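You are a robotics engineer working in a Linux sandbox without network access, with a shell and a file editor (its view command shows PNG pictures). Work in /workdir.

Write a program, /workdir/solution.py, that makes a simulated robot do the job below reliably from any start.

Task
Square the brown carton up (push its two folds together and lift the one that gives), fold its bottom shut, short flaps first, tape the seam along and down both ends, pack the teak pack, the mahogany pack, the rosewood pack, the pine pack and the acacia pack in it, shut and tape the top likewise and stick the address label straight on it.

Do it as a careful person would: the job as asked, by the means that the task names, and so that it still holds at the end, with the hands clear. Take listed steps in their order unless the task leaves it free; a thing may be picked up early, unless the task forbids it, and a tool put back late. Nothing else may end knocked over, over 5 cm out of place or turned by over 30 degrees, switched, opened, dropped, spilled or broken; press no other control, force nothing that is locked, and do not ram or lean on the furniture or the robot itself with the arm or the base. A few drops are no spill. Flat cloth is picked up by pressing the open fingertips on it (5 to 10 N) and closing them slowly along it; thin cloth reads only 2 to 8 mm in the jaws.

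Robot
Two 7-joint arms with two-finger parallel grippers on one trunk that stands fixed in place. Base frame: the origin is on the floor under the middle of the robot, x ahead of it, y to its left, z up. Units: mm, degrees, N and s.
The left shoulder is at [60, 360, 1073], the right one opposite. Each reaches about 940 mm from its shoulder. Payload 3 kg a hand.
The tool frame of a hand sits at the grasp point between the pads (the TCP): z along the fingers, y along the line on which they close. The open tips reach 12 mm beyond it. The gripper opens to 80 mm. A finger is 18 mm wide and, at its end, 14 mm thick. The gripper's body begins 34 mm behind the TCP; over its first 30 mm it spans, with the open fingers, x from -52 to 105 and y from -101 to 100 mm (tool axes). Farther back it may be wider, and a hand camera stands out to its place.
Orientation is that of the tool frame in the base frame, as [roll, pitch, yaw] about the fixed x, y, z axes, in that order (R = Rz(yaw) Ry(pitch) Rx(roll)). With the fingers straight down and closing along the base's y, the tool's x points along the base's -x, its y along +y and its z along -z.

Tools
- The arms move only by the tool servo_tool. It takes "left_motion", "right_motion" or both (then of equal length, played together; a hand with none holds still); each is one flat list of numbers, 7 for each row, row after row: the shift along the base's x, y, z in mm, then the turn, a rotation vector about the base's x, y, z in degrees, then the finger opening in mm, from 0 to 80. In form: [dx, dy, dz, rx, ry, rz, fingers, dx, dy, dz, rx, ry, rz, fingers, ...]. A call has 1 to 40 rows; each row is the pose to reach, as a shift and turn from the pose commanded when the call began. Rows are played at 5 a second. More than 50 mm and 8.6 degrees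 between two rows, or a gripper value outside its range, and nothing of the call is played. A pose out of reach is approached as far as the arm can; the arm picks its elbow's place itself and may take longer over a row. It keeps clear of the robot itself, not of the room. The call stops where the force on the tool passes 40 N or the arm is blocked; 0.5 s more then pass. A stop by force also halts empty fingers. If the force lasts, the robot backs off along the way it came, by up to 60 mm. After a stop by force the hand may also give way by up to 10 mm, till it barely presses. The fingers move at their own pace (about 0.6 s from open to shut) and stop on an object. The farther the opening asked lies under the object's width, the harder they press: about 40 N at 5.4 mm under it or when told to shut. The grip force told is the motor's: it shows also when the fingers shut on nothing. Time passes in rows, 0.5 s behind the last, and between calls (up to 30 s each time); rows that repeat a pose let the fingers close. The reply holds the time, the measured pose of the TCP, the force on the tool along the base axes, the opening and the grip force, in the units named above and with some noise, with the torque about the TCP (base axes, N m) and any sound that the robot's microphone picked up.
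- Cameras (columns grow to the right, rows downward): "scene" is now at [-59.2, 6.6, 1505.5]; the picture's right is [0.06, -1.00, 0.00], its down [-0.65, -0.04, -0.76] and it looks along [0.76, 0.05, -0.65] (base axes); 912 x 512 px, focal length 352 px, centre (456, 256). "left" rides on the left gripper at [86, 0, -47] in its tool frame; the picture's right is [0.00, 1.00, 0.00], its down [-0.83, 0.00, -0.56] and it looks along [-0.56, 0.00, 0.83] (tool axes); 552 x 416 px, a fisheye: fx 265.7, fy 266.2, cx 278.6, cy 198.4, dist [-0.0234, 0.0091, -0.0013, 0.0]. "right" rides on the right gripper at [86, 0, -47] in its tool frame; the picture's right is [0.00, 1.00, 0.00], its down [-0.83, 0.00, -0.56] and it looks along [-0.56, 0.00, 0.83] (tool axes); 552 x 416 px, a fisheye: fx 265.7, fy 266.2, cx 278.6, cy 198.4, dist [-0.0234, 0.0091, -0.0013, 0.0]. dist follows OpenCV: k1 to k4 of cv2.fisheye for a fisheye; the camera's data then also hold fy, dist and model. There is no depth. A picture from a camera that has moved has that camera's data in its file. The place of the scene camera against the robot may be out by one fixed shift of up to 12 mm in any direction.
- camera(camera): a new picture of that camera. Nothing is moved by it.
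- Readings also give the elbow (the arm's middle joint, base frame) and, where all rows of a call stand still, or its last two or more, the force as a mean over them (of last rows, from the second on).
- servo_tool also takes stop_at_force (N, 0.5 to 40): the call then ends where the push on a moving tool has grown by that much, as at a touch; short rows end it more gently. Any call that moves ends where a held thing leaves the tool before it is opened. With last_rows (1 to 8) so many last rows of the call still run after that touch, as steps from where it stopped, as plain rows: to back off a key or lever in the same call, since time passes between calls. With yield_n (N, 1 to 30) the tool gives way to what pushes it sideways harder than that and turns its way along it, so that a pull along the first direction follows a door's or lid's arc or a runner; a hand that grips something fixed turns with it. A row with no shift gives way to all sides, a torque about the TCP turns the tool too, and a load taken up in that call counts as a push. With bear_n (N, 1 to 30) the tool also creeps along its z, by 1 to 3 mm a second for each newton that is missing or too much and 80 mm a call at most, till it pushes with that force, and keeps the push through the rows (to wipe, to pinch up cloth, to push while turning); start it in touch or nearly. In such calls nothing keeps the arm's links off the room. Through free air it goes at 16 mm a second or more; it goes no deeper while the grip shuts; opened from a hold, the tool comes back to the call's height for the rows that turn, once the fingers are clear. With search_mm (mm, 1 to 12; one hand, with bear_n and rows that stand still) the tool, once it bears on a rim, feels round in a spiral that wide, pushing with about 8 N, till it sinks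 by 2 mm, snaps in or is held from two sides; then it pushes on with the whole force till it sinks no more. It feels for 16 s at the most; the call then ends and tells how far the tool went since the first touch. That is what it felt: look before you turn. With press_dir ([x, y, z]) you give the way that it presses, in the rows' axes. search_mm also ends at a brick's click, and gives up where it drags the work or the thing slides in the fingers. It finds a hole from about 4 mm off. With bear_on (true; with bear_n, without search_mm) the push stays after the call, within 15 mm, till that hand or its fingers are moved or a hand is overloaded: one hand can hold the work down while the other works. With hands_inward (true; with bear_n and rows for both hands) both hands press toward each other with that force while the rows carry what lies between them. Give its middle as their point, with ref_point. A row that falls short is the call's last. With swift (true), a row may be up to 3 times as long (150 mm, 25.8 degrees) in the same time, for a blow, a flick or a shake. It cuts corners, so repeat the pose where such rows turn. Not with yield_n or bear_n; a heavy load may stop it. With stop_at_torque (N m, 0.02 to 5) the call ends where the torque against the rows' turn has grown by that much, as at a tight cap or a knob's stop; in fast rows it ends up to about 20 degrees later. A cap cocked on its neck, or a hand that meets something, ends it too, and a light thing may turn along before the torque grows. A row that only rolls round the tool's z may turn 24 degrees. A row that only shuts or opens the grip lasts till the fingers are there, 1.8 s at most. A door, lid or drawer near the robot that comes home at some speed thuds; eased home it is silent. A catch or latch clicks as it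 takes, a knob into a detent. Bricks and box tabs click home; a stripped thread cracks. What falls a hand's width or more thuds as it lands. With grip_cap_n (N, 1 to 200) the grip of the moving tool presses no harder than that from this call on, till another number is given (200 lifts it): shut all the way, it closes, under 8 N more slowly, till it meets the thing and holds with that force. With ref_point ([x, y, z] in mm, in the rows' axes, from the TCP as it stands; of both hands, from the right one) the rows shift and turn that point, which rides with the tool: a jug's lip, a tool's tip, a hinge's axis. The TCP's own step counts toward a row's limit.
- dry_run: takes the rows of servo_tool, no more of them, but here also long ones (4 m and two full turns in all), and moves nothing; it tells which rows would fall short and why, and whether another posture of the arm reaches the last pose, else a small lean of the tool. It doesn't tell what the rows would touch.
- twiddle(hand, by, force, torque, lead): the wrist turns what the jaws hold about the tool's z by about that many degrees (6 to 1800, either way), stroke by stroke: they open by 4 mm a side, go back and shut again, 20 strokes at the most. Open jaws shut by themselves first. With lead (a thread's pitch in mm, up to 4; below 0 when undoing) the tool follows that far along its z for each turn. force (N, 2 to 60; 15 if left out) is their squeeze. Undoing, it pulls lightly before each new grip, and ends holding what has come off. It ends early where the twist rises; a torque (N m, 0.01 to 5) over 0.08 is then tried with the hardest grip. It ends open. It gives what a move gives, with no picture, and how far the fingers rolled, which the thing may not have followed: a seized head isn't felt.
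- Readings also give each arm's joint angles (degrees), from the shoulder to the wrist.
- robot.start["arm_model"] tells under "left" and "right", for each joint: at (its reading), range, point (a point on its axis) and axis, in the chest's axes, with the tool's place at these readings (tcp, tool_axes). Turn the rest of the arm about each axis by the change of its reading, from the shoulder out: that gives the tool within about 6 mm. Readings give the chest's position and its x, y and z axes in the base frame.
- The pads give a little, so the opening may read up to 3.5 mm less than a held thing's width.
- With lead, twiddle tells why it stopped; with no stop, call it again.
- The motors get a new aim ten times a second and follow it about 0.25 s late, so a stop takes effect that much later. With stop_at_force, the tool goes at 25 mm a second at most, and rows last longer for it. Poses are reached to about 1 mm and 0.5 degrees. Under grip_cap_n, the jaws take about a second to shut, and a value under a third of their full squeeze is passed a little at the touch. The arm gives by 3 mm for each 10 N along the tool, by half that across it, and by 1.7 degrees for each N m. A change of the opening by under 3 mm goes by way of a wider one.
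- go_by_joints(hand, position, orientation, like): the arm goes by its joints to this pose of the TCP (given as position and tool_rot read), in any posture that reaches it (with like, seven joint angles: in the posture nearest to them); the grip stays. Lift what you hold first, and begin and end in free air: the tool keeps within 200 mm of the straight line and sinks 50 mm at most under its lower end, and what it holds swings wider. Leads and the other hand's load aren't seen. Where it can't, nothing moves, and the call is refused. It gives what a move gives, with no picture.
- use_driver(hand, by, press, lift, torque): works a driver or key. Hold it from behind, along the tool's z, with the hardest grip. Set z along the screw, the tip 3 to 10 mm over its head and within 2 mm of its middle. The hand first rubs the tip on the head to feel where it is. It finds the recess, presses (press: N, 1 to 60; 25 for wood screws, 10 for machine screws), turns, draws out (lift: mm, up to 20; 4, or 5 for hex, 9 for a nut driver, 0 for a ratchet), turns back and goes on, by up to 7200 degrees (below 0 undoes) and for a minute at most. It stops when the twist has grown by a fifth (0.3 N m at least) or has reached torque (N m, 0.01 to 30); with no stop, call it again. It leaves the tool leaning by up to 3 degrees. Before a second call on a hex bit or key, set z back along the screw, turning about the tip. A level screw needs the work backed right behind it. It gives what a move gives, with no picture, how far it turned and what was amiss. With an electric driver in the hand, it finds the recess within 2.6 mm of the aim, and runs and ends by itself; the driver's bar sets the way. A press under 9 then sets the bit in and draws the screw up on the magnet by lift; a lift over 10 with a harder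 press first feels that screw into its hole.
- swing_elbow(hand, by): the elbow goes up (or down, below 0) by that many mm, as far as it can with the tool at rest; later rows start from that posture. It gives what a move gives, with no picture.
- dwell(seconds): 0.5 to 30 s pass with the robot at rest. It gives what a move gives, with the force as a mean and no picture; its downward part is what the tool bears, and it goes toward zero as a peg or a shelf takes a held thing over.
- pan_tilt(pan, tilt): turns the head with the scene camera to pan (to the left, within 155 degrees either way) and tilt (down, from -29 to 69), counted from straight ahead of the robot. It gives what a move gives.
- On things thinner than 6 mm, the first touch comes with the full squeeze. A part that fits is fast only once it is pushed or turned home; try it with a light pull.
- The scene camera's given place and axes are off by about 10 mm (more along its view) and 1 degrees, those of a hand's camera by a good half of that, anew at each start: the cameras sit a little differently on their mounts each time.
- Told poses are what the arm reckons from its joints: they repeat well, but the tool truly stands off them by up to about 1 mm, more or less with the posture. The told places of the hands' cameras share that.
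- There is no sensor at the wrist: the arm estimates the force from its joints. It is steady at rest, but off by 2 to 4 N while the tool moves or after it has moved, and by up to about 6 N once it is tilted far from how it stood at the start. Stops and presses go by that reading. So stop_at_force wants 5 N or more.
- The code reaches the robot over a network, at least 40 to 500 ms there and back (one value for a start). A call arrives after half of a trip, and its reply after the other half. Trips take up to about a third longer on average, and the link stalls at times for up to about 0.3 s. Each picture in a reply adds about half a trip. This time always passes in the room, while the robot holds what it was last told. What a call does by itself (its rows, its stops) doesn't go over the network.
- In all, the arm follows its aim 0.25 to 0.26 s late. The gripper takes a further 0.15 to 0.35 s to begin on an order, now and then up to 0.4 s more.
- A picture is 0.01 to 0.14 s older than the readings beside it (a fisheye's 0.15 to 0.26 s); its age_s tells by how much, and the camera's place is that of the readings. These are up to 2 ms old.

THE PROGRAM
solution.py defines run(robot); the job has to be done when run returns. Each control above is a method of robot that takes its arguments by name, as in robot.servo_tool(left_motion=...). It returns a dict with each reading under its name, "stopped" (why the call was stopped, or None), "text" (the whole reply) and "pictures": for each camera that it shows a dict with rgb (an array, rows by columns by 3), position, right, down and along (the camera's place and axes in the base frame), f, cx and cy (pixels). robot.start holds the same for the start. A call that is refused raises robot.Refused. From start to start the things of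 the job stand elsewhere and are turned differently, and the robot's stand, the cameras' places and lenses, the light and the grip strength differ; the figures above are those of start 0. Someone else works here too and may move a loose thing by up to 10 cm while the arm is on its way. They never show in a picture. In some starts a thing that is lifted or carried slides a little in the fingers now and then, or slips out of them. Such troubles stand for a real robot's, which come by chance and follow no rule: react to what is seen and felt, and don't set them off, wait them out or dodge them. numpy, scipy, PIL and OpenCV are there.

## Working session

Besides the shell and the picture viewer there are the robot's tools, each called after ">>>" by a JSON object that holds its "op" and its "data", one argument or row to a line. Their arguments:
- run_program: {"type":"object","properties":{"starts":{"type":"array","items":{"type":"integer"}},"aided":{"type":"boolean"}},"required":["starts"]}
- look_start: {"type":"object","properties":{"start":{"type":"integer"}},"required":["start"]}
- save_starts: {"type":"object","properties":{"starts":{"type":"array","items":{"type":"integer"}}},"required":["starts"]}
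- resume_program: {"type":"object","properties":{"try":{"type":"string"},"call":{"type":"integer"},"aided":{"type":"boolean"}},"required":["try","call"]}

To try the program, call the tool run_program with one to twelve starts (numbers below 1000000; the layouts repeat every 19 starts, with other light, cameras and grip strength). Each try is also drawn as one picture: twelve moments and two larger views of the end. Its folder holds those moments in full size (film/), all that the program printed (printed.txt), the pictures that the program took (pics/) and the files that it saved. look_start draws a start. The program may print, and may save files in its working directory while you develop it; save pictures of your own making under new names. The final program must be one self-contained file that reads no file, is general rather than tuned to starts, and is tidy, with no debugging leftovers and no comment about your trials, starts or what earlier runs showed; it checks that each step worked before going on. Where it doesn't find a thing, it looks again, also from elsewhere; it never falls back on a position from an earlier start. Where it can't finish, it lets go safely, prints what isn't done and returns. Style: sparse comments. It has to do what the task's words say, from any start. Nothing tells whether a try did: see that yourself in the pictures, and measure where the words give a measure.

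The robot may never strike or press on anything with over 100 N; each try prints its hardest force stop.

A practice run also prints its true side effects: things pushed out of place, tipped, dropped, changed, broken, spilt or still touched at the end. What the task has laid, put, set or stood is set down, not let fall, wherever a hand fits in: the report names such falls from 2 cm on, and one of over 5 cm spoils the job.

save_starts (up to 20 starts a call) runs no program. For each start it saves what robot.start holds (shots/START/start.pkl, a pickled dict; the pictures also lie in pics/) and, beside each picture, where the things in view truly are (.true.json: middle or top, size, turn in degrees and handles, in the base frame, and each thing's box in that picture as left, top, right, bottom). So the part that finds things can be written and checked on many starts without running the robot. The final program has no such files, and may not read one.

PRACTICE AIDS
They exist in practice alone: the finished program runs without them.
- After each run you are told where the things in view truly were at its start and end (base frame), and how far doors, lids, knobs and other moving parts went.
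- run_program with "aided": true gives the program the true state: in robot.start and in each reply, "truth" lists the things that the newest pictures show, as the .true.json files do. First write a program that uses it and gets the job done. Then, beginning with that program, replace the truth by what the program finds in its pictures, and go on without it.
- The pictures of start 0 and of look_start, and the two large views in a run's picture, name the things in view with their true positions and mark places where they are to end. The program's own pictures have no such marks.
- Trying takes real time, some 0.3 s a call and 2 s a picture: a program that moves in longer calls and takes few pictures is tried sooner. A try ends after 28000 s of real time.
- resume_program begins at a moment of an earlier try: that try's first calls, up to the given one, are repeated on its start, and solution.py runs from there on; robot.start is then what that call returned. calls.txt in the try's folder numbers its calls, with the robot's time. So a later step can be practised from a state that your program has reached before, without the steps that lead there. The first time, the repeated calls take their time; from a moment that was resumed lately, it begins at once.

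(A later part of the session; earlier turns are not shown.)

```bash
cd /workdir/dev; cat p2.py
```

```text
# Seeing

SAG = 1.5


class Cam:
    """A picture with its camera; fix corrects the mount in its own axes (mm, degrees), card is the carton's colour in it."""

    def __init__(self, pic, fix=np.zeros(6), card=None):
        self.pic, self.rgb, self.card = pic, pic['rgb'], card
        R = np.column_stack([pic['right'], pic['down'], pic['along']])
        self.eye = pic['position'] + R @ fix[:3] - Z * SAG
        self.R = R @ Rot.from_rotvec(fix[3:], degrees=True).as_matrix()
        self.f, self.c = A(pic['f'], pic.get('fy', pic['f'])), A(pic['cx'], pic['cy'])
        self.dist = pic['dist'] if pic.get('model') == 'fisheye' else None

    def clear(self):
        """Where the picture isn't taken up by the lens's rim or the open fingers."""
        h, w = self.rgb.shape[:2]
        u, v = np.meshgrid(np.arange(w) - self.c[0], np.arange(h) - self.c[1])
        return (np.hypot(u, v) < 268) & (v < 170) & ((v < 78) | (np.abs(u) < 45) | (np.abs(u) > 215)) | (self.dist is None)

    def tint(self):
        """Log brightness, red over green and green over blue, all against the carton's."""
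        r, g, b = np.moveaxis(np.log((cv2.GaussianBlur(self.rgb.astype(np.float32), (0, 0), .6) + 8) / (self.card + 8)), 2, 0)
        return (r + g + b) / 3, r - g, g - b

    def like(self, colour):
        return COLOURS[colour](*self.tint)

    def bend(self, t):
        return t * np.polyval([*self.dist[::-1], 1], t * t)

    def px(self, P):
        q = (P - self.eye) @ self.R
        if self.dist is None:
            return q[..., :2] / np.maximum(q[..., 2:], 1e-6) * self.f + self.c
        r = np.hypot(q[..., :1], q[..., 1:2]) + 1e-9
        return q[..., :2] / r * self.bend(np.arctan2(r, q[..., 2:])) * self.f + self.c

    def on(self, uv, z):
        m = (uv - self.c) / self.f
        r = np.hypot(m[..., :1], m[..., 1:]) + 1e-9
        t = np.arctan(r) if self.dist is None else r
        for _ in range(0 if self.dist is None else 5):
            t = t + r - self.bend(t)
        ray = np.concatenate([m / r * np.sin(t), np.cos(t)], -1) @ self.R.T
        return self.eye + ray * (z - self.eye[2]) / ray[..., 2:]

    def at(self, image, P):
        """The image's values at these points of the room; NaN where they are out of view."""
        uv = self.px(P).astype(np.float32)
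        uv = uv.reshape(-1, *uv.shape[-2:])
        image = np.where(self.clear if image.ndim == 2 else self.clear[..., None], image, np.nan).astype(np.float32)
        return cv2.remap(image, uv, None, cv2.INTER_LINEAR, borderValue=(np.nan,) * 4).reshape(P.shape[:-1] + image.shape[2:])


def eye_pose(eye, yaw, tilt, roll=0):
    """The hand's pose for its camera at eye; with no tilt the fingers point down and it looks 34 degrees ahead."""
    R = rot(Z, yaw) @ DOWN @ rot(X, roll) @ rot(Y, tilt)
    return eye - R @ A(86, 0, -47), R, 80


def mount_error(pics):
    """From pictures taken while the camera turned on the spot: the correction under which they agree on the table."""
    fix, level, res = np.zeros(6), TABLE + 25, 1.2
    grid = plane(A(560, pics[0]['position'][1], level), X, Y, np.arange(-20, 340, res), np.arange(-270, 270, res))
    for reach_px in (16, 5):
        cams = [Cam(p, fix) for p in pics]
        maps = [c.at(cv2.GaussianBlur(np.sqrt(c.rgb.mean(2)), (0, 0), .7), grid) for c in cams]
        pairs, m = [], 11 + reach_px
        for i, j in itertools.combinations(range(len(pics)), 2):
            mask = cv2.erode(np.isfinite(maps[i] + maps[j]).astype(np.uint8), np.ones((2 * m + 3,) * 2), borderValue=0)
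            corners = cv2.goodFeaturesToTrack(np.nan_to_num(maps[i]), 60, .01, 12, mask=mask, blockSize=7)
            found = []
            for u, v in [] if corners is None else corners[:, 0].astype(int):
                fit = cv2.matchTemplate(maps[j][v - m:v + m + 1, u - m:u + m + 1], maps[i][v - 11:v + 12, u - 11:u + 12], cv2.TM_CCOEFF_NORMED)
                _, peak, _, (a, b) = cv2.minMaxLoc(fit)
                if peak > .85 and 0 < min(a, b) and max(a, b) < 2 * reach_px:
                    near = fit[b - 1:b + 2, a - 1:a + 2].astype(float)
                    gv, gu = np.gradient(near)
                    cross = (gu[2, 1] - gu[0, 1]) / 2
                    H = np.array([[np.diff(near[1], 2)[0], cross], [cross, np.diff(near[:, 1], 2)[0]]])
                    if np.linalg.eigvalsh(H)[1] < -.01:
                        d = A(a, b) - reach_px - np.linalg.solve(H, [gu[1, 1], gv[1, 1]])
                        found.append((cams[i].px(grid[v, u]), cams[j].px(grid[v, u] + A(*d, 0) * res)))
            if found:
                pairs.append((i, j, np.array(found)))

        def misfit(x):
            cs = [Cam(p, x) for p in pics]
            return np.concatenate([(cs[i].on(uv[:, 0], level) - cs[j].on(uv[:, 1], level))[:, :2].ravel() for i, j, uv in pairs] + [x / A(10, 10, 10, 1, 1, 1)])

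        out = least_squares(misfit, fix, loss='soft_l1', f_scale=.5, x_scale=A(1, 1, 1, .1, .1, .1))
        fix = out.x
    expect(len(out.fun) > 120 and np.median(np.abs(out.fun)) < 1, "a hand camera's pictures don't agree")
    return fix


def colour_of(cams, points, share):
    """The colour at these points; share picks it by brightness."""
    seen = np.vstack([c.at(c.rgb, points).reshape(-1, 3) for c in cams])
    seen = seen[np.argsort(seen.sum(1))][:np.isfinite(seen[:, 0]).sum()]
    return np.median(seen[int(len(seen) * (share - .2)):int(len(seen) * (share + .2))], 0)


def card_by_table(cams, y):
    """A first guess at the carton's colour, from the dark table's."""
    return (colour_of(cams, plane(A(570, y, TABLE), X, Y, range(0, 320, 5), range(-450, 450, 5)), .3) + 8) * A(2.6, 2.3, 1.8) - 8


def brightened(cam, fix, card_at):
    """A picture of the carton's dim inside, with the card at these points as its measure of colour."""
    card = colour_of([cam], card_at, .4)
    gain = np.float32(90 / card.mean())
    return Cam({**cam.pic, 'rgb': cv2.GaussianBlur(cam.rgb * gain, (0, 0), 1)}, fix, card * gain)


def hue(a0, b0, spread, least):
    return lambda l, a, b: np.exp(-((a - a0) ** 2 + (b - b0) ** 2) / (2 * spread ** 2)) * ramp(l, least - .35, least)


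COLOURS = {
    'brown': lambda l, a, b: ramp(.5 * a + .87 * b, -.2, -.07) * ramp(b - a, -.4, -.2),
    'red': lambda l, a, b: ramp(a - b, .4, .75),
    'tape': lambda l, a, b: ramp(b, .05, .2) * ramp(a - b, .4, .2),
    'white': hue(-.19, -.26, .1, -.05),
    'pale': lambda l, a, b: ramp(.5 * a + .87 * b, -.08, -.2) * ramp(l, -.45, -.1),
    'teak': hue(.15, .26, .11, -.8), 'mahogany': hue(.46, .02, .14, -1), 'rosewood': hue(.19, -.38, .13, -1.2),
    'pine': hue(-.11, -.04, .06, -.1), 'acacia': hue(-.01, .05, .065, -.4),
    'dim white': lambda l, a, b: ramp(.5 * a + .87 * b, -.1, -.2) * ramp(a, .05, -.05) * ramp(l, -.1, .2),
    'dim teak': lambda l, a, b: ramp(b + .24 * l, .16, .28) * ramp(a + .14 * l, .42, .3) * ramp(b, .12, .2),
    'dim mahogany': lambda l, a, b: ramp(a + .14 * l, .25, .4) * ramp(b + .24 * l, -.35, -.2),
    'dim rosewood': lambda l, a, b: ramp(b + .24 * l, -.2, -.35),
    **dict.fromkeys(('dim pine', 'dim acacia'), lambda l, a, b: ramp(b + .24 * l, .05, .12) * ramp(l, 0, .3) * ramp(b, .24, .14)),
}


class Part:
    """A block or disc of one colour in its thing's axes, given by sections: their heights above the table and sideways shifts."""

    def __init__(self, colour, at, size, heights, shifts=0, disc=False, solid=False):
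        self.colour, self.at, self.half, self.disc = colour, A(*at), A(*size) / 2, disc
        self.sections = [A(0, shift, TABLE + z) for z, shift in np.broadcast(heights, shifts)]
        ring = [heading(t)[:2] for t in range(0, 360, 15)] if disc else itertools.product((-1, 1), repeat=2)
        self.corners = np.array([A(*(self.at + self.half * k), 0) + section for k in ring for section in self.sections + [Z * TABLE] * solid])

    def depth(self, u, v):
        """How far points lie within a section."""
        u, v = np.abs(u - self.at[0]), np.abs(v - self.at[1])
        return self.half[0] - np.hypot(u, v) if self.disc else np.minimum(self.half[0] - u, self.half[1] - v)

    def outline(self, eye):
        """Points of the outline as seen from the eye, and the edge's outward direction at each."""
        rays = self.corners - eye
        hull = self.corners[cv2.convexHull((rays[:, :2] / rays[:, 2:]).astype(np.float32), returnPoints=False)[:, 0]]
        points, outs = [], []
        for p, q in zip(hull, np.roll(hull, -1, 0)):
            out = unit(np.cross(q - p, p - eye))
            for point in np.linspace(p, q, int(norm(q - p) / 7) + 2)[1:-1]:
                points.append(point)
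                outs.append(out * np.sign(out @ (p - self.corners.mean(0))))
        return np.array(points), np.array(outs)


def search(cams, parts, at, within, yaws, res=3.):
    """The place and turn at which every part's sections best show its colour; and how well, up to 1."""
    n = int(max(norm(np.abs(p.at) + p.half) + np.abs(p.sections)[:, 1].max() for p in parts) / res) + 6
    xs, ys = (np.arange(-int(w / res) - n, int(w / res) + n + 1) * res for w in np.broadcast_to(within, 2))
    maps = [[np.dstack([c.at(c.like(p.colour), plane(A(at[0], at[1], s[2]), X, Y, xs, ys)) for c in cams]) for s in p.sections] for p in parts]

    @functools.cache
    def hull(k, shifts):
        seen = np.min([np.roll(m, shift, (1, 0)) for m, shift in zip(maps[k], shifts)], 0)
        count = np.isfinite(seen).sum(2)
        return np.where(count, np.nansum(seen, 2) / np.maximum(count, 1), .3).astype(np.float32)

    u, v = np.meshgrid(*[np.arange(-n, n + 1) * res] * 2)
    top = (-1, None, None)
    for yaw in yaws:
        scores = []
        for k, p in enumerate(parts):
            d = p.depth(u * cos(yaw) + v * sin(yaw), v * cos(yaw) - u * sin(yaw))
            inside, ring = (d > 1) & (d < 30), (d < -1) & (d > -14)
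            shifts = tuple((round(s[1] * sin(yaw) / res), round(-s[1] * cos(yaw) / res)) for s in p.sections)
            scores.append(cv2.matchTemplate(hull(k, shifts), (inside / inside.sum() - ring / ring.sum()).astype(np.float32), cv2.TM_CCORR))
        _, score, _, (i, j) = cv2.minMaxLoc((np.min(scores, 0) + np.mean(scores, 0)) / 2)
        top = max(top, (score, A(at[0] + xs[i + n], at[1] + ys[j + n], TABLE), yaw), key=lambda b: b[0])
    return top


def refine(cams, parts, at, yaw):
    """Draws the parts' outlines onto the edges in the pictures; also tells the share of the outline that fits."""
    maps = [(c, p, np.dstack([cv2.GaussianBlur(c.rgb.astype(np.float32), (0, 0), .7), c.like(p.colour)])) for c in cams for p in parts]
    for within in (9, 5, 3):
        Q, steps = rot(Z, yaw), np.arange(-2 * within - 6, 2 * within + 7) / 2
        rows, total = [], 0
        for c, p, image in maps:
            points, outs = (v @ Q.T for v in p.outline((c.eye - at * FLAT) @ Q))
            pixel = norm(points + at * FLAT - c.eye, axis=1) / c.f[0]
            across = c.at(image, (points + at * FLAT)[:, None] + outs[:, None] * (pixel[:, None] * steps)[..., None])
            for point, out, size, line in zip(points, outs, pixel, across):
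                if np.isfinite(line).all():
                    total += 1
                    slope, fall = norm(line[2:, :3] - line[:-2, :3], axis=1), line[:-12, 3] - line[12:, 3]
                    k = np.argmax(slope[5:-5] * fall)
                    if fall[k] > .35:
                        weight = np.maximum(slope[k + 3:k + 8] - slope[k + 5] / 2, 1e-6)
                        rows.append(A(*out[:2], np.cross(point, out)[2] * np.pi / 180, weight @ steps[k + 4:k + 9] / weight.sum() * size) / size)
        if len(rows) < 12:
            return at, yaw, 0.
        rows = np.array(rows)
        fit = least_squares(lambda x: np.r_[rows[:, :3] @ x - rows[:, 3], x / 10], np.zeros(3), loss='cauchy', f_scale=within / 5)
        at, yaw = at + A(*fit.x[:2], 0), yaw + fit.x[2]
    return at, yaw, (np.abs(fit.fun[:-3]) < 1.5).sum() / total


Look = collections.namedtuple('Look', 'shapes yaws least')
Found = collections.namedtuple('Found', 'at yaw shape score')
UNLIKELY = {'propped': .1}


def find(cams, look, at, within):
    """A thing's place on the table, its turn and which of its shapes it has; or None."""
    rough = sorted(((*search(cams, parts, at, within, look.yaws), shape) for shape, parts in look.shapes.items()), key=lambda r: -r[0])
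    top, found = .35, None
    for score, at, yaw, shape in rough[:3]:
        if score > max(look.least, rough[0][0] - .12):
            at, yaw, fit = refine(cams, look.shapes[shape], at, yaw)
            fit -= UNLIKELY.get(shape, 0)
            if fit > top:
                top, found = fit, Found(at, yaw, shape, score)
    return found


def find_any(cams, looks, at, within):
    return next(filter(None, (find(cams, look, at, within) for look in looks)), None)


def best(finds):
    return max(filter(None, finds), key=lambda found: found.score, default=None)
```

```bash
cd /workdir/dev; sed -n 1,400p p3.py
```

```text
# The things

WOODS = ('teak', 'mahogany', 'rosewood', 'pine', 'acacia')
LONG, WIDE, CARD = 121.5, 87., 1.75
BASE = LONG + CARD, WIDE + CARD
BOTTOM_UP, UPRIGHT = 183., 98.2
PACK, FLOOR, FEEDER, HUB = 28., 3.5, 75., 54.5
LABEL, THIRD = (114.6, 76.6), 38.2
STANDING = {'on edge': 46, 'on end': 96, 'propped': 48}


def banded(wood, width, height, light='', solid=True):
    return [Part(light + colour, (u, 0), (size, width), height, solid=solid) for colour, u, size in ((wood, -35.5, 25), ('white', 0, 47), (wood, 35.5, 25))]


def wheel(u, z, radius):
    """A roll of tape that stands on its rim."""
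    part = Part('tape', (u, 0), (1.4 * radius, 48), (z - .7 * radius, z + .7 * radius))
    part.corners = np.array([A(u + radius * cos(t), v, TABLE + z + radius * sin(t)) for t in range(0, 360, 15) for v in (-24, 24)])
    return part


LOOKS = {
    'tape gun': Look({'lying': [Part('red', (-89, -17.5), (130, 22), (16, 42)), Part('red', (35.5, 9.5), (76, 76), HUB, disc=True)]}, range(-180, 180, 5), .5),
    'label': Look({'fed': [Part('white', (0, 0), LABEL, FEEDER)]}, range(-90, 90, 5), .62),
    **{wood: Look({'lying': banded(wood, 46, PACK)}, range(-90, 90, 8), .4) for wood in WOODS},
}
FALLEN = {
    'tape gun': [LOOKS['tape gun'],
                 Look({'flipped': [Part('red', (-98, 17.5), (112, 22), (8, 30)), Part('red', (35, -36), (52, 18), 52)]}, range(-180, 180, 5), .55),
                 Look({'on edge': [wheel(37, 56, 55.5), wheel(114, 149, 14), Part('red', (-112, 0), (64, 30), 32)]}, range(108, 253, 6), .27)],
    **{wood: [Look({'lying': banded(wood, 46, PACK), 'on edge': banded(wood, PACK, 46), 'propped': banded(wood, 46, 48, solid=False)}, range(-90, 90, 8), .4),
              Look({'on end': [Part(wood, (0, 0), (46, PACK), (72, 96))]}, range(-90, 90, 8), .55)] for wood in WOODS},
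}
PACKED = {wood: Look({top: banded(wood, 46 if top % PACK == 0 else PACK, FLOOR + top, 'dim ', False) for top in (PACK, 46, 2 * PACK, 3 * PACK)},
                     range(-90, 90, 8), .5) for wood in WOODS}


def lying(*angles):
    """The unfolded carton on its side, opened by so many degrees."""
    return Look({t: [Part('brown', (0, 0), (273, 240 - 6 * cos(t) + 7 * sin(t)), A(.5, 7, 0, 7) + 170 * sin(t) * A(0, 0, 1, 1), 85 * cos(t) * A(1, 1, -1, -1))]
                 for t in angles}, range(-48, 49, 3), .35)


def footprint(name, at, yaw, shape='lying', *_):
    if name == 'tape gun':
        k = 1 if shape == 'lying' else -1
        return [patch(at, yaw, (0, 0), (36, 11 * k), 56), patch(at, yaw, (48, 42), (106, -22 * k)), patch(at, yaw, (72, 12), (-84, -17 * k))]
    return [patch(at, yaw, (71, 60), (14, 0)) if name == 'label' else patch(at, yaw, (48, 23))]


def on_gun(gun, u, v, z):
    return gun.at + rot(Z, gun.yaw) @ A(u, v if gun.shape == 'lying' else -v, z)


class Box:
    """A standing carton: its middle on the table, s along the seam, n across it, its upper creases at rim."""

    def __init__(self, c, yaw, hinge):
        self.c, self.yaw, self.hinge = A(c[0], c[1], TABLE), yaw, hinge
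        self.s, self.n = heading(yaw), heading(yaw - 90)
        self.rim = self.c + Z * hinge
        self.top = self.rim + Z * 5.3
        self.base = [patch(self.c, yaw, BASE)]

    def facing(self, yaw):
        return Box(self.c, yaw + wrap(self.yaw - yaw, 180), self.hinge)


def seam_hold(box, h):
    """A fingertip on each long flap, at the seam's near end."""
    R = frame(-Z * cos(35) - box.s * sin(35), box.s)
    return box.top + box.s * 95 + Z * h - R @ A(9, 0, 12), R, 80


def side_hold(box, h, out=0):
    R = frame(-Z * cos(40) - box.n * sin(40), box.n)
    return box.top + box.n * (58 + out) - box.s * 10 + Z * h - R @ A(9, 0, 12), R, 60


def at_fold(tip, e, side, tilt, ahead, opening):
    R = frame(-Z * cos(tilt) - side * e * sin(tilt), side * e)
    return tip + np.cross(e, Z) * ahead - R @ A(-9, 0, 12), R, opening


def gun_grip(u, w, at, opening=0):
    """The hand on the gun's handle, pitched so that the handle's end bears on the camera and can't sag."""
    return at, frame(np.cross(u, w) * cos(19) + u * sin(19), -u), opening


def gun_pick(gun):
    return gun_grip(heading(gun.yaw), heading(gun.yaw - 90), on_gun(gun, -38, -17, 29), 50)


def label_grip(tip, u, pitch, side, skew, opening=0):
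    R = frame(u * cos(pitch) - Z * sin(pitch), side * np.cross(Z, u)) @ rot(Y, skew)
    return tip - R[:, 2] * 12, R, opening


# The job

INWARD = {'left': -1, 'right': 1}
NEAR = 780.
SEAM = 184.
ACROSS, PLAY = 26.5, (22, 31)  # How far past the open carton's middle the hand fits in.


class Job:
    def __init__(self, robot):
        self.b = Bot(robot)
        self.seen, self.lifted, self.packed, self.middle = {}, set(), [], 0.
        self.carton = self.box = self.place = self.gun_home = self.strip_begun = self.pinch = None

    def steps(self):
        def seal(end, bend):
            return [(f"fold the {end}'s short flaps", self.fold_short, *bend),
                    ('turn the carton', self.swing, SEAM - 180),
                    (f"fold the {end}'s long flaps", self.fold_long),
                    (f"tape the {end}'s seam and one end", self.tape, True),
                    ('turn the carton round', self.spin, SEAM + 180),
                    (f"tape the {end}'s other end", self.tape, False)]

        return [('find the things', self.take_stock),
                ('square the carton', self.square),
                ('stand it bottom up', self.stand_up),
                *seal('bottom', (160, 0, 4)),
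                ('turn the carton', self.spin, 270),
                ('lay it on its side', self.lay_down),
                ('stand it upright', self.set_upright),
                *[(f'pack the {wood} pack', self.pack, wood) for wood in WOODS],
                ('bring the carton to the middle', self.centre),
                *seal('top', (141, 9, 25)),
                ('stick the label on', self.label),
                ('put the tape gun back', self.tidy)]

    def attempt(self, step, *arguments):
        """Tries a step a few times; tells what went wrong last, or None."""
        for _ in range(6):
            try:
                return step(*arguments)
            except (Trouble, self.b.robot.Refused) as trouble:
                why = trouble
                self.withdraw()
        return why

    def withdraw(self):
        """Sets down what the hands hold and brings them up clear."""
        b = self.b
        quietly = contextlib.suppress(Trouble, b.robot.Refused)
        apart = (b.aim['left'][0] - b.aim['right'][0]) * FLAT
        if norm(apart) < 330 and all(b.aim[h][2] for h in HANDS):
            with quietly:
                b.go(*[shifted(b.aim[h], unit(apart) * k * 18) for h, k in zip(HANDS, (1, -1))], step=10)
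        for h in HANDS:
            with quietly:
                if b.holds(h):
                    b.mv(h, up(b.aim[h], TABLE + 24 - b.aim[h][0][2]), stop_at_force=10)
            with quietly:
                if b.aim[h][2] == 0:
                    b.grip(h, 58)
            with quietly:
                b.mv(h, at_height(b.aim[h], 1030), step=25)
        with quietly:
            b.park()

    # Finding

    def take_stock(self):
        """Calibrates the hands' cameras, takes the carton as the measure of colour and finds everything."""
        b = self.b
        b.park()
        scene = b.shoot('scene')
        scene.card = card_by_table([scene], 0)
        flat = find([scene], lying(2), A(720, 0), (170, 450))
        self.middle = flat.at[1] + 25 if flat else 0.
        pics = {h: [] for h in HANDS}
        for yaw, *lean in ((0, 2), (0, 48), (70, 28), (0, 28, 25), (0, 28, -25), (-70, 28)):
            b.go(*[eye_pose(A(610, self.middle + k * 290, 1070), yaw * k, *lean) for k in (1, -1)], hold=1)
            for h in HANDS:
                pics[h].append(b.shoot(h).pic)

        def cams(h): return [Cam(p, b.mount[h], b.card.get(h)) for p in pics[h]]

        for h in HANDS:
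            b.mount[h] = mount_error(pics[h])
            b.card[h] = card_by_table(cams(h), self.middle)
        flat = find(cams('left') + cams('right'), lying(2), A(720, self.middle), (170, 300))
        expect(flat, 'the flat carton is nowhere to be seen')
        self.carton = flat.at
        for h in HANDS:
            b.card[h] = colour_of(cams(h), plane(flat.at + Z * 10, heading(flat.yaw), heading(flat.yaw + 90), range(-110, 111, 5), range(-170, 171, 5)), .7)
        views = {h: cams(h) for h in HANDS}
        for name, look in LOOKS.items():
            found = best(find(views[h], look, A(755, self.middle + k * 330), (215, 390)) for h, k in zip(HANDS, (1, -1)))
            self.seen[name] = found if found and found.score > .55 else self.survey(look)
        self.gun_home = self.seen['tape gun']

    def survey(self, *looks):
        """Searches the whole table from several places."""
        b, found = self.b, None
        for x, y, yaw in ((600, 270, 0), (680, 170, 0), (620, 430, -30)):
            b.reach(SAFE, **{h: eye_pose(b.nearer(h, A(x, self.middle + k * y, 1130), 650), yaw * k, 0) for h, k in zip(HANDS, (1, -1))})
            found = best([found] + [find_any([b.shoot(h)], looks, A(745, self.middle), (235, 720)) for h in HANDS])
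            if found and found.score > .55:
                break
        expect(found, 'it is nowhere to be seen')
        return found

    def locate(self, name, hover, z):
        """Looks at a thing from the poses that hover gives for it, till it is where the hands came to see it."""
        b, looks = self.b, FALLEN[name] if name in self.lifted else [LOOKS[name]]
        for _ in range(5):
            at, yaw, *_ = self.seen[name]
            poses = hover(at, yaw)
            b.reach(z, **poses)
            found = find_any([b.shoot(h) for h in poses], looks, at, 130)
            self.seen[name] = found or self.survey(*looks)
            if found and norm(found.at - at) < 15 and abs(wrap(found.yaw - yaw, 180)) < 15:
                return found
        raise Trouble(f"the {name} can't be made out")

    def see_carton(self, look, at, z):
        """Looks at the carton from both sides, till it is where the hands came to see it."""
        b = self.b
        for _ in range(4):
            eyes = [A(at[0] - 130, at[1] + k * 250, SAFE + 45) for k in (1, -1)]
            poses = {h: eye_pose(eye, bearing(at - eye), -5) for h, eye in zip(HANDS, eyes)}
            if any(norm(b.aim[h][0] - poses[h][0]) > 40 for h in HANDS):
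                b.reach(z, **poses)
            found = find([b.shoot(h) for h in HANDS], look, at, 130)
            if found and norm(found.at - at) < 40:
                return found
            at = (found or self.survey(look)).at
        raise Trouble("the carton can't be made out")

    def see_box(self, half=BASE):
        """Measures the standing carton; its yaw is the one nearest to what was expected."""
        box = self.box
        shapes = {flaps: [Part('brown', (0, 0), 2 * A(*half), (1, box.hinge + flaps))] for flaps in (3, 85)}
        found = self.see_carton(Look(shapes, range(0, 180, 4), .22), box.c, box.rim[2] + 130)
        self.box = Box(found.at, found.yaw, box.hinge).facing(box.yaw)
        return self.box

    def others(self, *but):
        return [p for name, pose in self.seen.items() if name not in but for p in footprint(name, *pose)]

    def choose_place(self, turns=range(0, 180, 20)):
        """The place nearest the robot's middle where the carton has room to turn."""
        gun = self.seen['tape gun']
        others = self.others() + footprint('tape gun', gun.at + self.gun_shift(gun, []), *gun[1:])

        def cost(c):
            free = room([patch(c, turn, BASE) for turn in turns], others)
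            return abs(c[1] + 20) / 10 + (675 - c[0]) / 3 + max(0, 30 - free) + 3 * max(0, 12 - free)
        self.place = min((A(x, y, TABLE) for x in (660, 675) for y in range(-170, 171, 10)), key=cost)

    # Setting the carton up

    def square(self):
        for _ in range(5):
            at, yaw, t, _ = self.see_carton(lying(*range(2, 24, 2), *range(25, 80, 6), *range(80, 101, 4)), self.carton, 960)
            self.carton, e = at, heading(yaw + 90)
            if t > 82:
                return
            if t < 5:
                self.squeeze_folds(at + e * 85 * cos(t), yaw)
            else:
                self.lift_fold(at + e * 85 * cos(t), yaw, t)
        raise Trouble("the carton doesn't stay square")

    def finger_room(self, at, yaw, openings):
        """Where along a fold's wall, and how far apart, the fingers find room."""
        def cost(choice):
            ahead, opening = choice
            return max(0, 15 - room([patch(at, yaw, (opening / 2 + 20, 17), (ahead, 0))], self.others())) + (abs(ahead) - opening) / 20
        return min(((a, g) for g in openings for a in range(-36, 37, 6) if abs(a) + g / 2 < 38), key=cost)

    def squeeze_folds(self, o, yaw):
        """Pushes the folds together till the right one rises; o is the middle of the wall that lies on the table."""
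        b, e = self.b, heading(yaw + 90)
        left, right = self.finger_room(o + e * 143, yaw, (2, 30, 60)), self.finger_room(o - e * 302, yaw, (2, 30))

        def hands(t, pre, right_pre=None):
            shift, tilt = 170 * (cos(2) - cos(t)), lerp(t, [40, 66], [5, 22])
            return (at_fold(o + e * (120 + 3.5 * sin(t) - shift - pre) + Z * (1.3 + 18 * sin(tilt) + 2.5 * ramp(t, 22, 38)), e, 1, tilt, *left),
                    at_fold(o + e * (-121.5 - 170 * cos(t) - shift + (pre if right_pre is None else right_pre)) + Z * (170 * sin(t) - 1), e, -1, -12, *right))

        b.reach(900, **{h: up(p, 60) for h, p in zip(HANDS, hands(2, -7))})
        b.go(*hands(2, -7), step=8)
        expect(max(b.give(h)[2] for h in HANDS) < 4, "the fingers don't reach the table")
        b.go(*hands(2, 16), step=4, hold=2)
        expect((b.give('left') - b.give('right')) @ e > 12, "the folds aren't between the hands")
        b.both([hands(t, lerp(t, [4, 10, 22], [16, 9, 3])) for t in (3, 4, 5, 6, 7, 8, 10, 12, *range(15, 67, 3))], hold=1)
        b.robot.dwell(seconds=6)
        b.both([hands(t, lerp(t, [12, 30], [-8, 0]), 0) for t in range(62, 9, -4)] + [[up(p, z) for p in hands(10, -8, -6)] for z in (0, 70)])

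    def lift_fold(self, o, yaw, rest):
        """Lifts the right fold far past square, since the card springs back."""
        b, f, e, first = self.b, heading(yaw), heading(yaw + 90), min(rest - 1, 25)
        fingers = self.finger_room(o + e * 143, yaw, (2, 30, 60))
        ahead, _ = self.finger_room(o - e * (145 + 170 * cos(first)), yaw, [0])

        def foot(t): return -120 - 170 * (cos(first) - cos(min(t, 75)))

        def left(t, pre):
            rise = lerp(t, [25, 75], [0, 12])
            tilt = max(5 + rise, t - 40)
            return at_fold(o + e * (foot(t) + 240 * cos(rise) + 3.5 * sin(t + rise) - pre - 4 * sin(tilt)) + Z * (3 + 240 * sin(rise)), e, 1, tilt, *fingers)

        def corner(at, t, rock, pre, down):
            u, v, wall = e * cos(rock) + Z * sin(rock), Z * cos(rock) - e * sin(rock), t + rock
            R = frame(-v * cos(12) + u * sin(12), -f)
            touch = -3.5 * sin(wall) + (9 - 3.5 * cos(wall)) * .21 if wall < 78 else max((9 * cos(wall) - 3.5) / sin(wall), -9.2)
            return o + f * ahead + e * (at - 170 * cos(t)) + Z * (3.5 + 170 * sin(t)) + u * (touch + pre) - v * (9 + down) - R @ A(0, -30, 12), R, 60

        def right(t, pre=1., down=None):
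            return corner(foot(t), t, lerp(t, [25, 75, 88, 100], [0, 12, 12, 0]), pre, lerp(t, [75, 88, 110, 130], [1, 7, 5, 3]) if down is None else down)

        way = [corner(-120, t, 0, -8, 0) for t in np.linspace(rest - 1, first, 1 + int((rest - first) / 4))]
        b.reach(930, right=up(way[0], 45), left=up(left(first, -8), 40 + 170 * sin(rest)))
        b.mv('right', *way, step=9)
        b.mv('left', up(left(first, -8), 30))
        b.mv('left', left(first, -8), step=8)
        b.go(left(first, 4), right(first, 4), step=6, hold=1)
        expect((b.give('left') - b.give('right')) @ e > 2.5, "the folds aren't between the hands")
        b.both([(left(t, pre), right(t, pre)) for t in np.linspace(first, 88, 28)[1:] for pre in [lerp(t, [6, 12, 25, 80, 92], [4, 6, 3, 2.5, 1])]], hold=1)
        b.go([shifted(b.aim['left'], e * a + Z * z) for a, z in ((0, -15), (8, -20), (25, -15), (50, 30), (150, 160))],
             [right(t) for t in (90, 93, 96, 100, 100)], step=12)
        b.mv('right', *map(right, np.arange(100, 133, 2.5)), hold=2)
        b.robot.dwell(seconds=15)
        off = shifted(right(100, -2, -2), Z * 4 - e * 30)
        b.mv('right', *[right(t, -2, -2) for t in range(130, 100, -5)], off)
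        b.mv('right', shifted(off, e * 70), step=8, hold=1)
        b.mv('right', shifted(off, e * 55), shifted(off, e * 55 + Z * 80))
        self.carton = o + e * (foot(90) + 124)

    def roll(self, middle, yaw, grip, to):
        """Takes the carton by its end walls and turns it a quarter away from the robot; middle and to are the walls'."""
        b, s, n = self.b, heading(yaw), heading(yaw - 90)

        def hands(pre, Q=np.eye(3), d=0):
            poses = []
            for k in (1, -1):
                R = frame(-s * k * cos(25) + n * sin(25), -n)
                poses.append(turned((middle + grip + s * k * (123.5 - pre) - R @ A(9, 0, 12), R, 10), middle, Q, d))
            return poses

        def held():
            expect((b.give('left') - b.give('right')) @ unit(b.pos('left') - b.pos('right')) > 7, "the carton isn't between the hands")

        b.reach(1000, **{h: up(p, 45) for h, p in zip(HANDS, hands(-40))})
        b.go(*hands(-15), step=20)
        b.go(*hands(7), step=6, hold=2)
        held()
        way = []
        for a in (0, 5, 15, 30, 45, 60, 75, 85, 90):
            z = lerp(a, [0, 15, 45, 75, 90], [max(860, middle[2] + 20), 905, 935, max(900, to[2] + 35), to[2] + 15])
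            k = ramp(a, 15, 85)
            way.append(hands(7, rot(Z, (90 - yaw) * k) @ rot(s, a), (to - middle) * FLAT * k + Z * (z - middle[2])))
        b.both(way, hold=1)
        held()
        Q = rot(Z, 90 - yaw) @ rot(s, 90)
        b.go(*hands(7, Q, to - middle - Z), step=5, hold=1)
        b.go(*hands(-8, Q, to - middle - Z), step=5)
        b.go(*[[p, at_height(p, 1000)] for p in hands(-40, Q, to - middle + Z * 30)])

    def stand_up(self):
        at, yaw, _, _ = self.see_carton(lying(88, 92), self.carton, 1000)
        self.choose_place()
        self.roll(at + Z * 88.5, yaw + 90, Z * 67, self.place + Z * 137)
        self.box = Box(self.place, 90, BOTTOM_UP)

    def lay_down(self):
        box = self.see_box().facing(90)
        self.roll(box.c + Z * 135, box.yaw, Z * 21 - box.n * 10, self.place + X * 42 + Z * 88.5)
        self.box = Box(self.place, 90, 2 * WIDE)

    def set_upright(self):
        box = self.see_box((BASE[0], 94.5)).facing(90)
        self.roll(box.c + box.n * 42 + Z * 88.5, box.yaw, Z * 67 - box.n * 35, self.place + Z * 53.3)
        self.box = Box(self.place, 90, UPRIGHT)

    # Turning it

    def swing(self, yaw, to=None):
        """Turns and slides the open carton by its near long flap."""
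        b, to = self.b, self.place if to is None else to
        for _ in range(4):
            box = self.see_box().facing((90 + yaw) / 2)
            if norm(box.c - to) < 8 and abs(box.yaw - yaw) < 5:
                return
            pinch = box.rim - box.n * WIDE + Z * 70, frame(-Z, box.s), 44
            b.reach(pinch[0][2] + 60, left=up(pinch, 40), right=PARK['right'])
            b.mv('left', pinch, step=10)
            b.grip('left', 0)
            expect(b.gap('left') > 1, "the flap isn't between the fingers")
            n = int(max(abs(yaw - box.yaw) / 4.5, norm(to - box.c) / 12)) + 2
            b.mv('left', *[turned(up(pinch, 1), box.c, rot(Z, (yaw - box.yaw) * t), (to - box.c) * t)[:2] for t in np.linspace(0, 1, n)], hold=1)
```

```bash
cd /workdir/dev; sed -n 400,750p p3.py
```

```text
            b.mv('left', *[turned(up(pinch, 1), box.c, rot(Z, (yaw - box.yaw) * t), (to - box.c) * t)[:2] for t in np.linspace(0, 1, n)], hold=1)
            b.grip('left', 44)
            b.mv('left', up(b.aim['left'], 60))
            self.box = Box(to, yaw, box.hinge)
        raise Trouble("the carton doesn't follow the hand")

    def centre(self):
        self.choose_place()
        self.swing(90)

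    def spin(self, yaw):
        """Turns the shut carton between both hands, by one pair of walls after the other."""
        b, first = self.b, 45 - 1.6 * bearing(self.place)
        for _ in range(3):
            box = self.see_box()
            if norm(box.c - self.place) < 15 and abs(yaw - box.yaw) < 5:
                return
            while abs(yaw - box.yaw) + norm(box.c - self.place) > 1e-3:
                quarters = int(np.floor((box.yaw - first + 1) / 90))
                side = box.yaw - 90 * quarters
                turn = min(yaw - box.yaw, first + 90 - side)

                def hands(pre, t=0., lift=0):
                    poses = []
                    for n in (heading(side), -heading(side)):
                        R = frame(-Z * cos(8) - n * sin(8), n)
                        pose = box.top + n * (BASE[quarters % 2] - pre) + Z * (lift - 24) - R @ A(-9, 0, 12), R, 70
                        poses.append(turned(pose, box.c, rot(Z, turn * t), (self.place - box.c) * t))
                    return poses

                b.reach(box.top[2] + 45, **dict(zip(HANDS, hands(-14, 0, 35))))
                b.go(*hands(-14), step=12)
                b.go(*hands(4.5), step=6, hold=1)
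                expect((b.give('left') - b.give('right')) @ heading(side) > 3, "the carton isn't between the hands")
                b.both([hands(4.5, t) for t in np.linspace(0, 1, int(abs(turn) / 6 + norm(self.place - box.c) / 15) + 2)], hold=1)
                b.both([hands(-2, 1), hands(-14, 1), hands(-14, 1, 55)], step=25)
                self.box = box = Box(self.place, box.yaw + turn, box.hinge)
        raise Trouble("the carton doesn't follow the hands")

    # Shutting it

    def fold_short(self, most, push, wait):
        """Bends both short flaps far into the carton, so that they spring back no higher than level."""
        b, box = self.b, self.see_box().facing(90)

        def hands(a, h):
            return [(box.rim + k * box.s * (LONG - a + 54) + box.n * 26 + Z * (h + 12), frame(-Z, -box.n), 80) for k in (1, -1)]

        def both(path, **options): b.both([hands(*p) for p in path], **options)

        def touch(t):
            if t <= 90:
                d = lerp(t, [0, 90], [56, 45])
                return A(d * sin(t) - CARD * cos(t), d * cos(t) + CARD * sin(t))
            a = lerp(t, [90, 130, 150, 165], [45, 45, 32, 24])
            return A(a, CARD / sin(t) - (a - 14) * np.tan(np.radians(t - 90)))

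        b.reach(box.rim[2] + 130, **dict(zip(HANDS, hands(-25, 100))))
        both([(-25, 60)], step=15)
        press = A(-.6, -.8) * push
        both([(-6, 56), *map(touch, (*range(0, 130, 6), *np.linspace(130, most, 8))), touch(most) + press / 2, touch(most) + press], hold=2)
        felt = min(norm(b.give(h)) for h in HANDS)
        b.robot.dwell(seconds=wait)
        both([*map(touch, np.linspace(most, 90, 6)), (42, 20), (35, 50), (0, 120)], step=25)
        expect(felt > 2, "a short flap wasn't under the finger")

    def fold_long(self):
        b, box = self.b, self.see_box().facing(SEAM)

        def hands(t, pre, d=58):
            poses = []
            for n in (box.n, -box.n):
                R = frame(-Z * cos(30) - n * sin(30), n)
                along, out = Z * cos(t) - n * sin(t), n * cos(t) + Z * sin(t)
                poses.append((box.rim + Z * 3.5 + n * WIDE + along * d + out * (CARD + 9 * abs(R[:, 0] @ out) - pre) - R[:, 2] * 12, R, 60))
            return poses

        def both(path, **options): b.both([hands(*p) for p in path], **options)

        b.reach(box.rim[2] + 135, **dict(zip(HANDS, hands(0, -20, 100))))
        both([(0, -18)], step=15)
        both([(0, -5), *[(t, 1) for t in (*range(0, 81, 5), 84, 87, 90)], (90, 4)], hold=5)
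        gives = [b.give(h)[2] for h in HANDS]
        both([*[(t, -3) for t in range(85, 36, -8)], (37, -25, 110)])
        expect(min(gives) > 1.5 and max(gives) < 9, "the long flaps don't lie flat")

    # Taping

    def lean(self, h, at):
        """The tilt of the fingers away from the shoulder that brings a far point within reach."""
        return rot(np.cross(at - self.b.shoulder[h], Z), lerp(self.b.span(h, at), [770, 870], [0, 28]))

    def awry(self, gun):
        return gun.shape == 'flipped' or abs(wrap(gun.yaw - bearing(gun.at - self.b.shoulder['right']))) > 80

    def gun_shift(self, gun, walls):
        """The least shift of the gun that leaves the hand room on its handle."""
        tall = footprint('label', *self.seen['label']) + walls
        hand = on_gun(gun, -62, -17, 0)

        def cost(d):
            free = room([patch(hand + d, gun.yaw, (45, 101))], tall) + (0 if d.any() else 4)
            beyond = max(0, self.b.span('right', hand + d) - NEAR, self.b.span('right', gun.at + d) - 835) + max(0, 590 - (gun.at + d)[0])
            return norm(d) + 6 * (max(0, 8 - free) + beyond) + 9 * max(0, 5 - room(footprint('tape gun', gun.at + d, *gun[1:]), tall)) * d.any()
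        return min((heading(gun.yaw + t) * d for t in range(0, 360, 30) for d in range(0, 101, 10)), key=cost)

    def see_gun(self):
        def behind(at, yaw):
            out = bearing(at - self.b.shoulder['right'])
            height, yaw = 235 if abs(wrap(yaw - out)) < 80 else 350, out + np.clip(wrap(yaw - out, 180), -60, 60)
            return {'right': eye_pose(self.b.nearer('right', at - heading(yaw) * 125 + Z * height, 680), yaw, 0)}
        return self.locate('tape gun', behind, 950)

    def slide_gun(self, gun, by):
        """Slides the gun under the fingertips, which press on the middle of its roll."""
        b, hub = self.b, on_gun(gun, 35.5, 9.5, HUB if gun.shape == 'lying' else HUB + 4)
        out = bearing(hub - b.shoulder['right'])
        turn = max(range(-75, 76, 25), key=lambda t: min(15, room([patch(p, out + t, (75, 101), (-25, 0)) for p in (hub, hub + by)], self.box.base)) - abs(t) / 10)
        R = self.lean('right', max(hub, hub + by, key=lambda p: b.span('right', p))) @ frame(-Z, -heading(out + turn))
        pose = hub + Z * (A(9, 32, 0) @ np.abs(R[2])) - R[:, 2] * 12, R, 36
        b.reach(950, right=up(pose, 60))
        b.mv('right', up(pose, 8), step=25)
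        depth = self.bear(pose, Z, 4.5)
        b.mv('right', shifted(pose, by - Z * depth), step=4, hold=1)
        b.mv('right', shifted(pose, by + Z * 60), step=25)
        self.seen['tape gun'] = gun._replace(at=gun.at + by)

    def roomy(self, gun):
        return gun._replace(at=gun.at + self.gun_shift(gun, self.box.base))

    def gun_spot(self, shape):
        return self.roomy(Found(A(640, self.gun_home.at[1], TABLE), 0, shape, 1))

    def on_handle(self, gun, u, to, turn):
        """The upright hand on the handle, the way round from which its wrist can make that turn."""
        at = on_gun(gun, u, -17.5, 29 if gun.shape == 'lying' else 18)
        return min(((at, frame(-Z, heading(gun.yaw + k)), 50) for k in (0, 180)),
                   key=lambda pose: max(abs(self.b.roll('right', p) + 45) for p in (pose, (to, turn @ pose[1]))))

    def grip_gun(self, pose, cap=200):
        b = self.b
        self.lifted.add('tape gun')
        b.reach(950, right=up(pose, 45))
        b.mv('right', pose, hold=1, stop_at_force=15)
        b.mv('right', (None, None, 0), hold=3 if cap > 40 else 6, grip_cap_n=cap)
        if not 18 < b.gap('right') < 29:
            b.grip('right', 60)
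            raise Trouble("the gun isn't between the fingers")

    def put_gun(self, pose, gun):
        b = self.b
        b.mv('right', up(pose, 16)[:2], step=6)
        with contextlib.suppress(Trouble):
            b.mv('right', up(pose, 1)[:2], step=2.5, hold=1, stop_at_force=12)
        b.grip('right', 50)
        self.seen['tape gun'] = gun
        b.mv('right', up(b.aim['right'], 60), step=25)

    def turn_gun(self, gun):
        """Carries the gun to a free spot and lays it there with its handle toward the robot."""
        b, spot, Q = self.b, self.gun_spot(gun.shape), rot(Z, -gun.yaw)
        pose = self.on_handle(gun, -75, spot.at, Q)
        to = turned(pose, gun.at, Q, spot.at - gun.at)
        self.grip_gun(pose)
        b.mv('right', up(pose, 150)[:2], step=12)
        b.mv('right', (b.nearer('right', b.aim['right'][0], 740),))
        b.reach(self.box.top[2] + 130, right=up(to, 130)[:2])
        self.put_gun(to, spot)

    def flip_gun(self, gun):
        """Lifts the gun by its handle's end, so that it swings down in a light grip, turns it and lays it down hub up."""
        b, spot, length, Q = self.b, self.gun_spot('lying'), 292, rot(Z, 180 - gun.yaw)
        nose = on_gun(spot, length - 140, -17.5, 0)
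        pose = self.on_handle(gun, -140, nose + Z * length, Q)
        try:
            self.grip_gun(pose, 12)
            b.mv('right', (on_gun(gun, -90, -17.5, 200),), (on_gun(gun, -40, -17.5, length + 25),), (nose - X * 60 + Z * (length + 25),), step=15)
            b.mv('right', (None, Q @ pose[1]), turn=6)
            b.mv('right', *[(nose + rot(Y, -t) @ A(29 * ramp(t, 5, 45), 0, length), rot(Y, lerp(t, [10, 90], [-25, 0])) @ Q @ pose[1]) for t in range(10, 91, 5)],
                 step=12, hold=1)
            b.grip('right', 50)
        finally:
            b.mv('right', (None,), grip_cap_n=200)
        self.seen['tape gun'] = spot

    def tip_gun(self, gun):
        """Takes a gun that stands on edge by its roller, draws it to a free spot and tips it over, hub up."""
        b, spot = self.b, self.roomy(Found(A(680, self.gun_home.at[1], TABLE), 180, 'lying', 1))
        roller, to = gun.at + heading(gun.yaw) * 114 + Z * 149, on_gun(spot, 141, -15, 0)

        def hand(at, yaw, t):
            side = heading(yaw - 90)
            return at, frame(-Z * cos(50 - t) + side * sin(50 - t), -side)

        self.grip_gun((roller, self.lean('right', roller) @ hand(roller, gun.yaw, 0)[1], 60))
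        b.mv('right', (roller + Z * 10,), (A(roller[0], min(roller[1], to[1]), roller[2] + 10),), hand(to + Z * 159, 180, 0), step=12)
        b.mv('right', *[hand(to + Z * (149 * cos(t) + 29 * sin(t) + 6), 180 + t / 3, t) for t in range(5, 61, 5)], hold=1)
        b.grip('right', 60, hold=3)
        self.seen['tape gun'] = spot
        b.mv('right', at_height(b.aim['right'], 1000), step=25)

    def ready_gun(self):
        """Sees to it that the gun lies hub up, with room for the hand."""
        for tries in range(7, -1, -1):
            gun = self.see_gun()
            by, end = self.gun_shift(gun, self.box.base), on_gun(gun, -140, -17, 0)
            end_free = room([patch(end, gun.yaw, (35, 101))], footprint('label', *self.seen['label']) + self.box.base) > 5
            if gun.shape == 'on edge':
                self.tip_gun(gun)
            elif gun.shape == 'flipped' and end_free and self.b.span('right', end) < NEAR - 30:
                self.flip_gun(gun)
            elif by.any() and tries > 3:
                self.slide_gun(gun, by * 1.1)
            elif self.awry(gun):
                self.turn_gun(gun)
            else:
                return gun
        raise Trouble("the gun doesn't lie as it should")

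    def bear(self, pose, normal, give):
        """Presses the right hand on a face till the arm gives by that much; tells how far past the pose its aim then is."""
        depth = give
        for _ in range(6):
            self.b.mv('right', shifted(pose, -normal * depth), step=3, hold=2)
            short = give - self.b.give('right') @ normal
            if abs(short) < .8:
                return depth
            depth += 1.1 * short
        raise Trouble("the hand doesn't feel what it should bear on")

    def lay_strip(self, box, roller, begin, whole):
        b, end, self.strip_begun = self.b, BASE[0] + 13, True
        b.sounds.clear()
        sink = self.bear(roller(begin, 13, -10), Z, 4.2)
        if whole:
            b.mv('right', roller(15, 13 - sink, -10), step=8, hold=1)
            expect('rip' in b.sounds, "the tape doesn't take")
            b.mv('left', seam_hold(box, 5), shifted(seam_hold(box, 40), box.s * 25), shifted(seam_hold(box, 60), box.s * 30 + box.n * 150),
                 side_hold(box, 50, 45), side_hold(box, 8), step=30)
            b.mv('left', side_hold(box, -6), step=3, hold=1)
            sink += self.bear(roller(15, 17.2 - sink, -10), Z, 4.2) - 4.2
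        b.mv('right', roller(end - 18, 13 - sink, -10), step=8, hold=1)
        r = 18.5 - sink
        try:
            b.mv('right', *[roller(BASE[0] + r * sin(a), r * cos(a), -10 - 80 * a / 90) for a in (0, 22, 45, 68, 90)], roller(BASE[0] + r, -9, -90))
            wall = BASE[0] + r - 1.5
            wall -= self.bear(roller(wall, -9, -90), box.s, 3.6)
            b.mv('right', roller(wall, -47, -90), step=4, hold=2)
            b.sounds.clear()
            b.mv('right', roller(wall + 9, -49, -75), roller(wall + 8, -52, -60), roller(wall + 5, -54, -48))
            for a, lean in ((1.5, -42), (-2.5, -40), (-6.5, -38)):
                if 'snap' not in b.sounds:
                    b.mv('right', roller(wall + a, -54, lean), step=4, turn=3, hold=1)
        finally:
            if b.holds('right'):
                b.mv('right', shifted(b.aim['right'], box.s * 30), roller(end + 22, 45, -28), shifted(roller(40, 55, -25), -box.n * 110))

    def tape(self, whole):
        """Lays a strip toward the robot and down the near end: over the whole seam, or from its last third."""
        b, box = self.b, self.see_box().facing(SEAM)
        self.box, begin = box, -88 if whole else 35
        hold = seam_hold if whole else side_hold

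        def roller(a, z, lean):
            u, w = box.s * sin(lean) - Z * cos(lean), box.s * cos(lean) + Z * sin(lean)
            return gun_grip(u, w, box.top + box.s * a + Z * z - u * 179 - w * 33)

        if self.strip_begun and self.taped(box, begin):
            return
        pick, home = gun_pick(self.ready_gun()), self.roomy(self.gun_home)
        rest, beside = gun_pick(home)[:2], shifted(roller(0, 40, -20), -box.n * 170)
        level = A(650, box.c[1] - 310, TABLE + 120), rest[1]
        back = []
        self.grip_gun(pick)
        try:
            b.mv('right', up(pick, 60)[:2], step=10)
            b.mv('right', at_height(pick, level[0][2])[:2], (A(pick[0][0], *level[0][1:]),), level, step=30)
            b.reach(box.top[2] + 130, left=hold(box, 70))
            b.mv('left', hold(box, 8), step=10)
            b.mv('left', hold(box, -6), step=3)
            back = [beside, level]
            b.mv('right', beside, roller(begin, 40, -10))
            b.mv('right', roller(begin, 24, -10), step=15)
            self.lay_strip(box, roller, begin, whole)
        finally:
            if b.holds('right'):
                b.mv('right', up(b.aim['right'], 15), *back)
                b.mv('left', at_height(b.aim['left'], box.top[2] + 130), step=30)
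                b.mv('right', at_height(rest, level[0][2]), up(rest, 50), step=30)
                self.put_gun(rest, home)
            else:
                hung = b.pos('right')[2] > level[0][2] + 40
                self.seen['tape gun'] = home._replace(at=b.pos('right') * FLAT + X * (130 if hung else 40) + Z * TABLE, yaw=180 * hung)
        expect(self.taped(box, begin), "the tape doesn't cover the seam and the end")

    def taped(self, box, begin):
        self.strip_begun = False
        self.b.reach(box.top[2] + 110, left=PARK['left'], right=eye_pose(box.top + box.s * 250 + Z * 190, SEAM - 180, -8))
        cam = self.b.shoot('right')
        lines = (plane(box.top, box.n, box.s, (-55, -11, 11, 55), np.arange(begin + 25, LONG - 5, 3)),
                 plane(box.top + box.s * BASE[0], box.n, -Z, (-55, -11, 11, 55), np.arange(10, 40, 2)))
        return all(np.mean(yellow[:, 1:3].min(1) - yellow[:, ::3].mean(1) > .12) > .85 for line in lines for yellow in [cam.at(cam.tint[2], line)])

    def tidy(self):
        gun = self.see_gun()
        if self.awry(gun) or norm(self.gun_home.at - gun.at) > 150:
            self.turn_gun(self.ready_gun())
            gun = self.see_gun()
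        if norm(self.gun_home.at - gun.at) > 25:
            self.slide_gun(gun, self.gun_home.at - gun.at)
        self.b.park()

    # Packing

    def pack_grip(self, h, at, yaw):
        return min(((at + Z * 25, frame(-Z, heading(yaw + k)), 66) for k in (0, 180)), key=lambda p: abs(self.b.roll(h, p) + 20))

    def hand_room(self, h, at, facing, more=0):
        """What the hand and wrist cover, up to the flaps' height, with the camera on the side they are facing."""
        return [patch(at, facing, half, (shift, 0)) for half, shift in (((32, 102 + more), 0), ((80, 40 + more), 27))] + \
               [patch(at, bearing(at - self.b.shoulder[h]), (100, 58), (-45, 0))]

    def pack_room(self, h, at, yaw, more=0):
        return self.hand_room(h, at, bearing(self.pack_grip(h, at, yaw)[1][:, 0]), more)

    def box_place(self, keep_free, others, h=None):
        """The nearest place to slide the carton to that leaves these patches free and, for a hand, is in its reach."""
        box = self.box.facing(90)
        for c in [box.c] + sorted((A(x, y, TABLE) for x in (645, 675) for y in range(-160, 321, 20)), key=lambda c: norm(c - box.c)):
            moved = c is not box.c
            base = [patch(c, 90, BASE)] if moved else box.base
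            if (not h or self.b.span(h, c + X * 30) < NEAR - 10 * moved) and room(base, keep_free) > 6 + 10 * moved:
                if not moved or room([patch(p, 90, BASE) for p in np.linspace(c, box.c, 6, endpoint=False)], others) > min(10, room(box.base, others)):
                    return c

    def plan_pack(self, wood):
        """Which hand takes the pack, whereto it is drawn first if it lies badly, and where the carton has to stand for that."""
        at, yaw, shape, _ = self.seen[wood]
        others, plans = self.others(wood), []
        hands = sorted((h for h in HANDS if self.b.span(h, at) < 935), key=lambda h: self.b.span(h, at))
        for h in hands:
            c = self.box_place(self.pack_room(h, at, yaw, 40 * (shape in STANDING)), self.others(), h)
            if c is not None and (shape in STANDING or self.b.span(h, at) < NEAR + 8 and room([patch(at, yaw, (10, 48))], others) > 0):
                return h, None, c
        for h in hands:
            for to, ways in self.draws(h, at):
                way = room([patch(p, yaw, (48, 23)) for p in np.linspace(to, at, 6, endpoint=False)], others)
                fingers = room([patch(to, yaw, (14, 50))], others)
                cost = 3 * norm(to - at) + 20 * max(0, 15 - way) + 20 * max(0, 10 - fingers)
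                if way > -25 and to[0] > 600 and all(cost < plan[0] for plan in plans):
                    then = self.box_place(self.pack_room(h, to, yaw), others, h)
```

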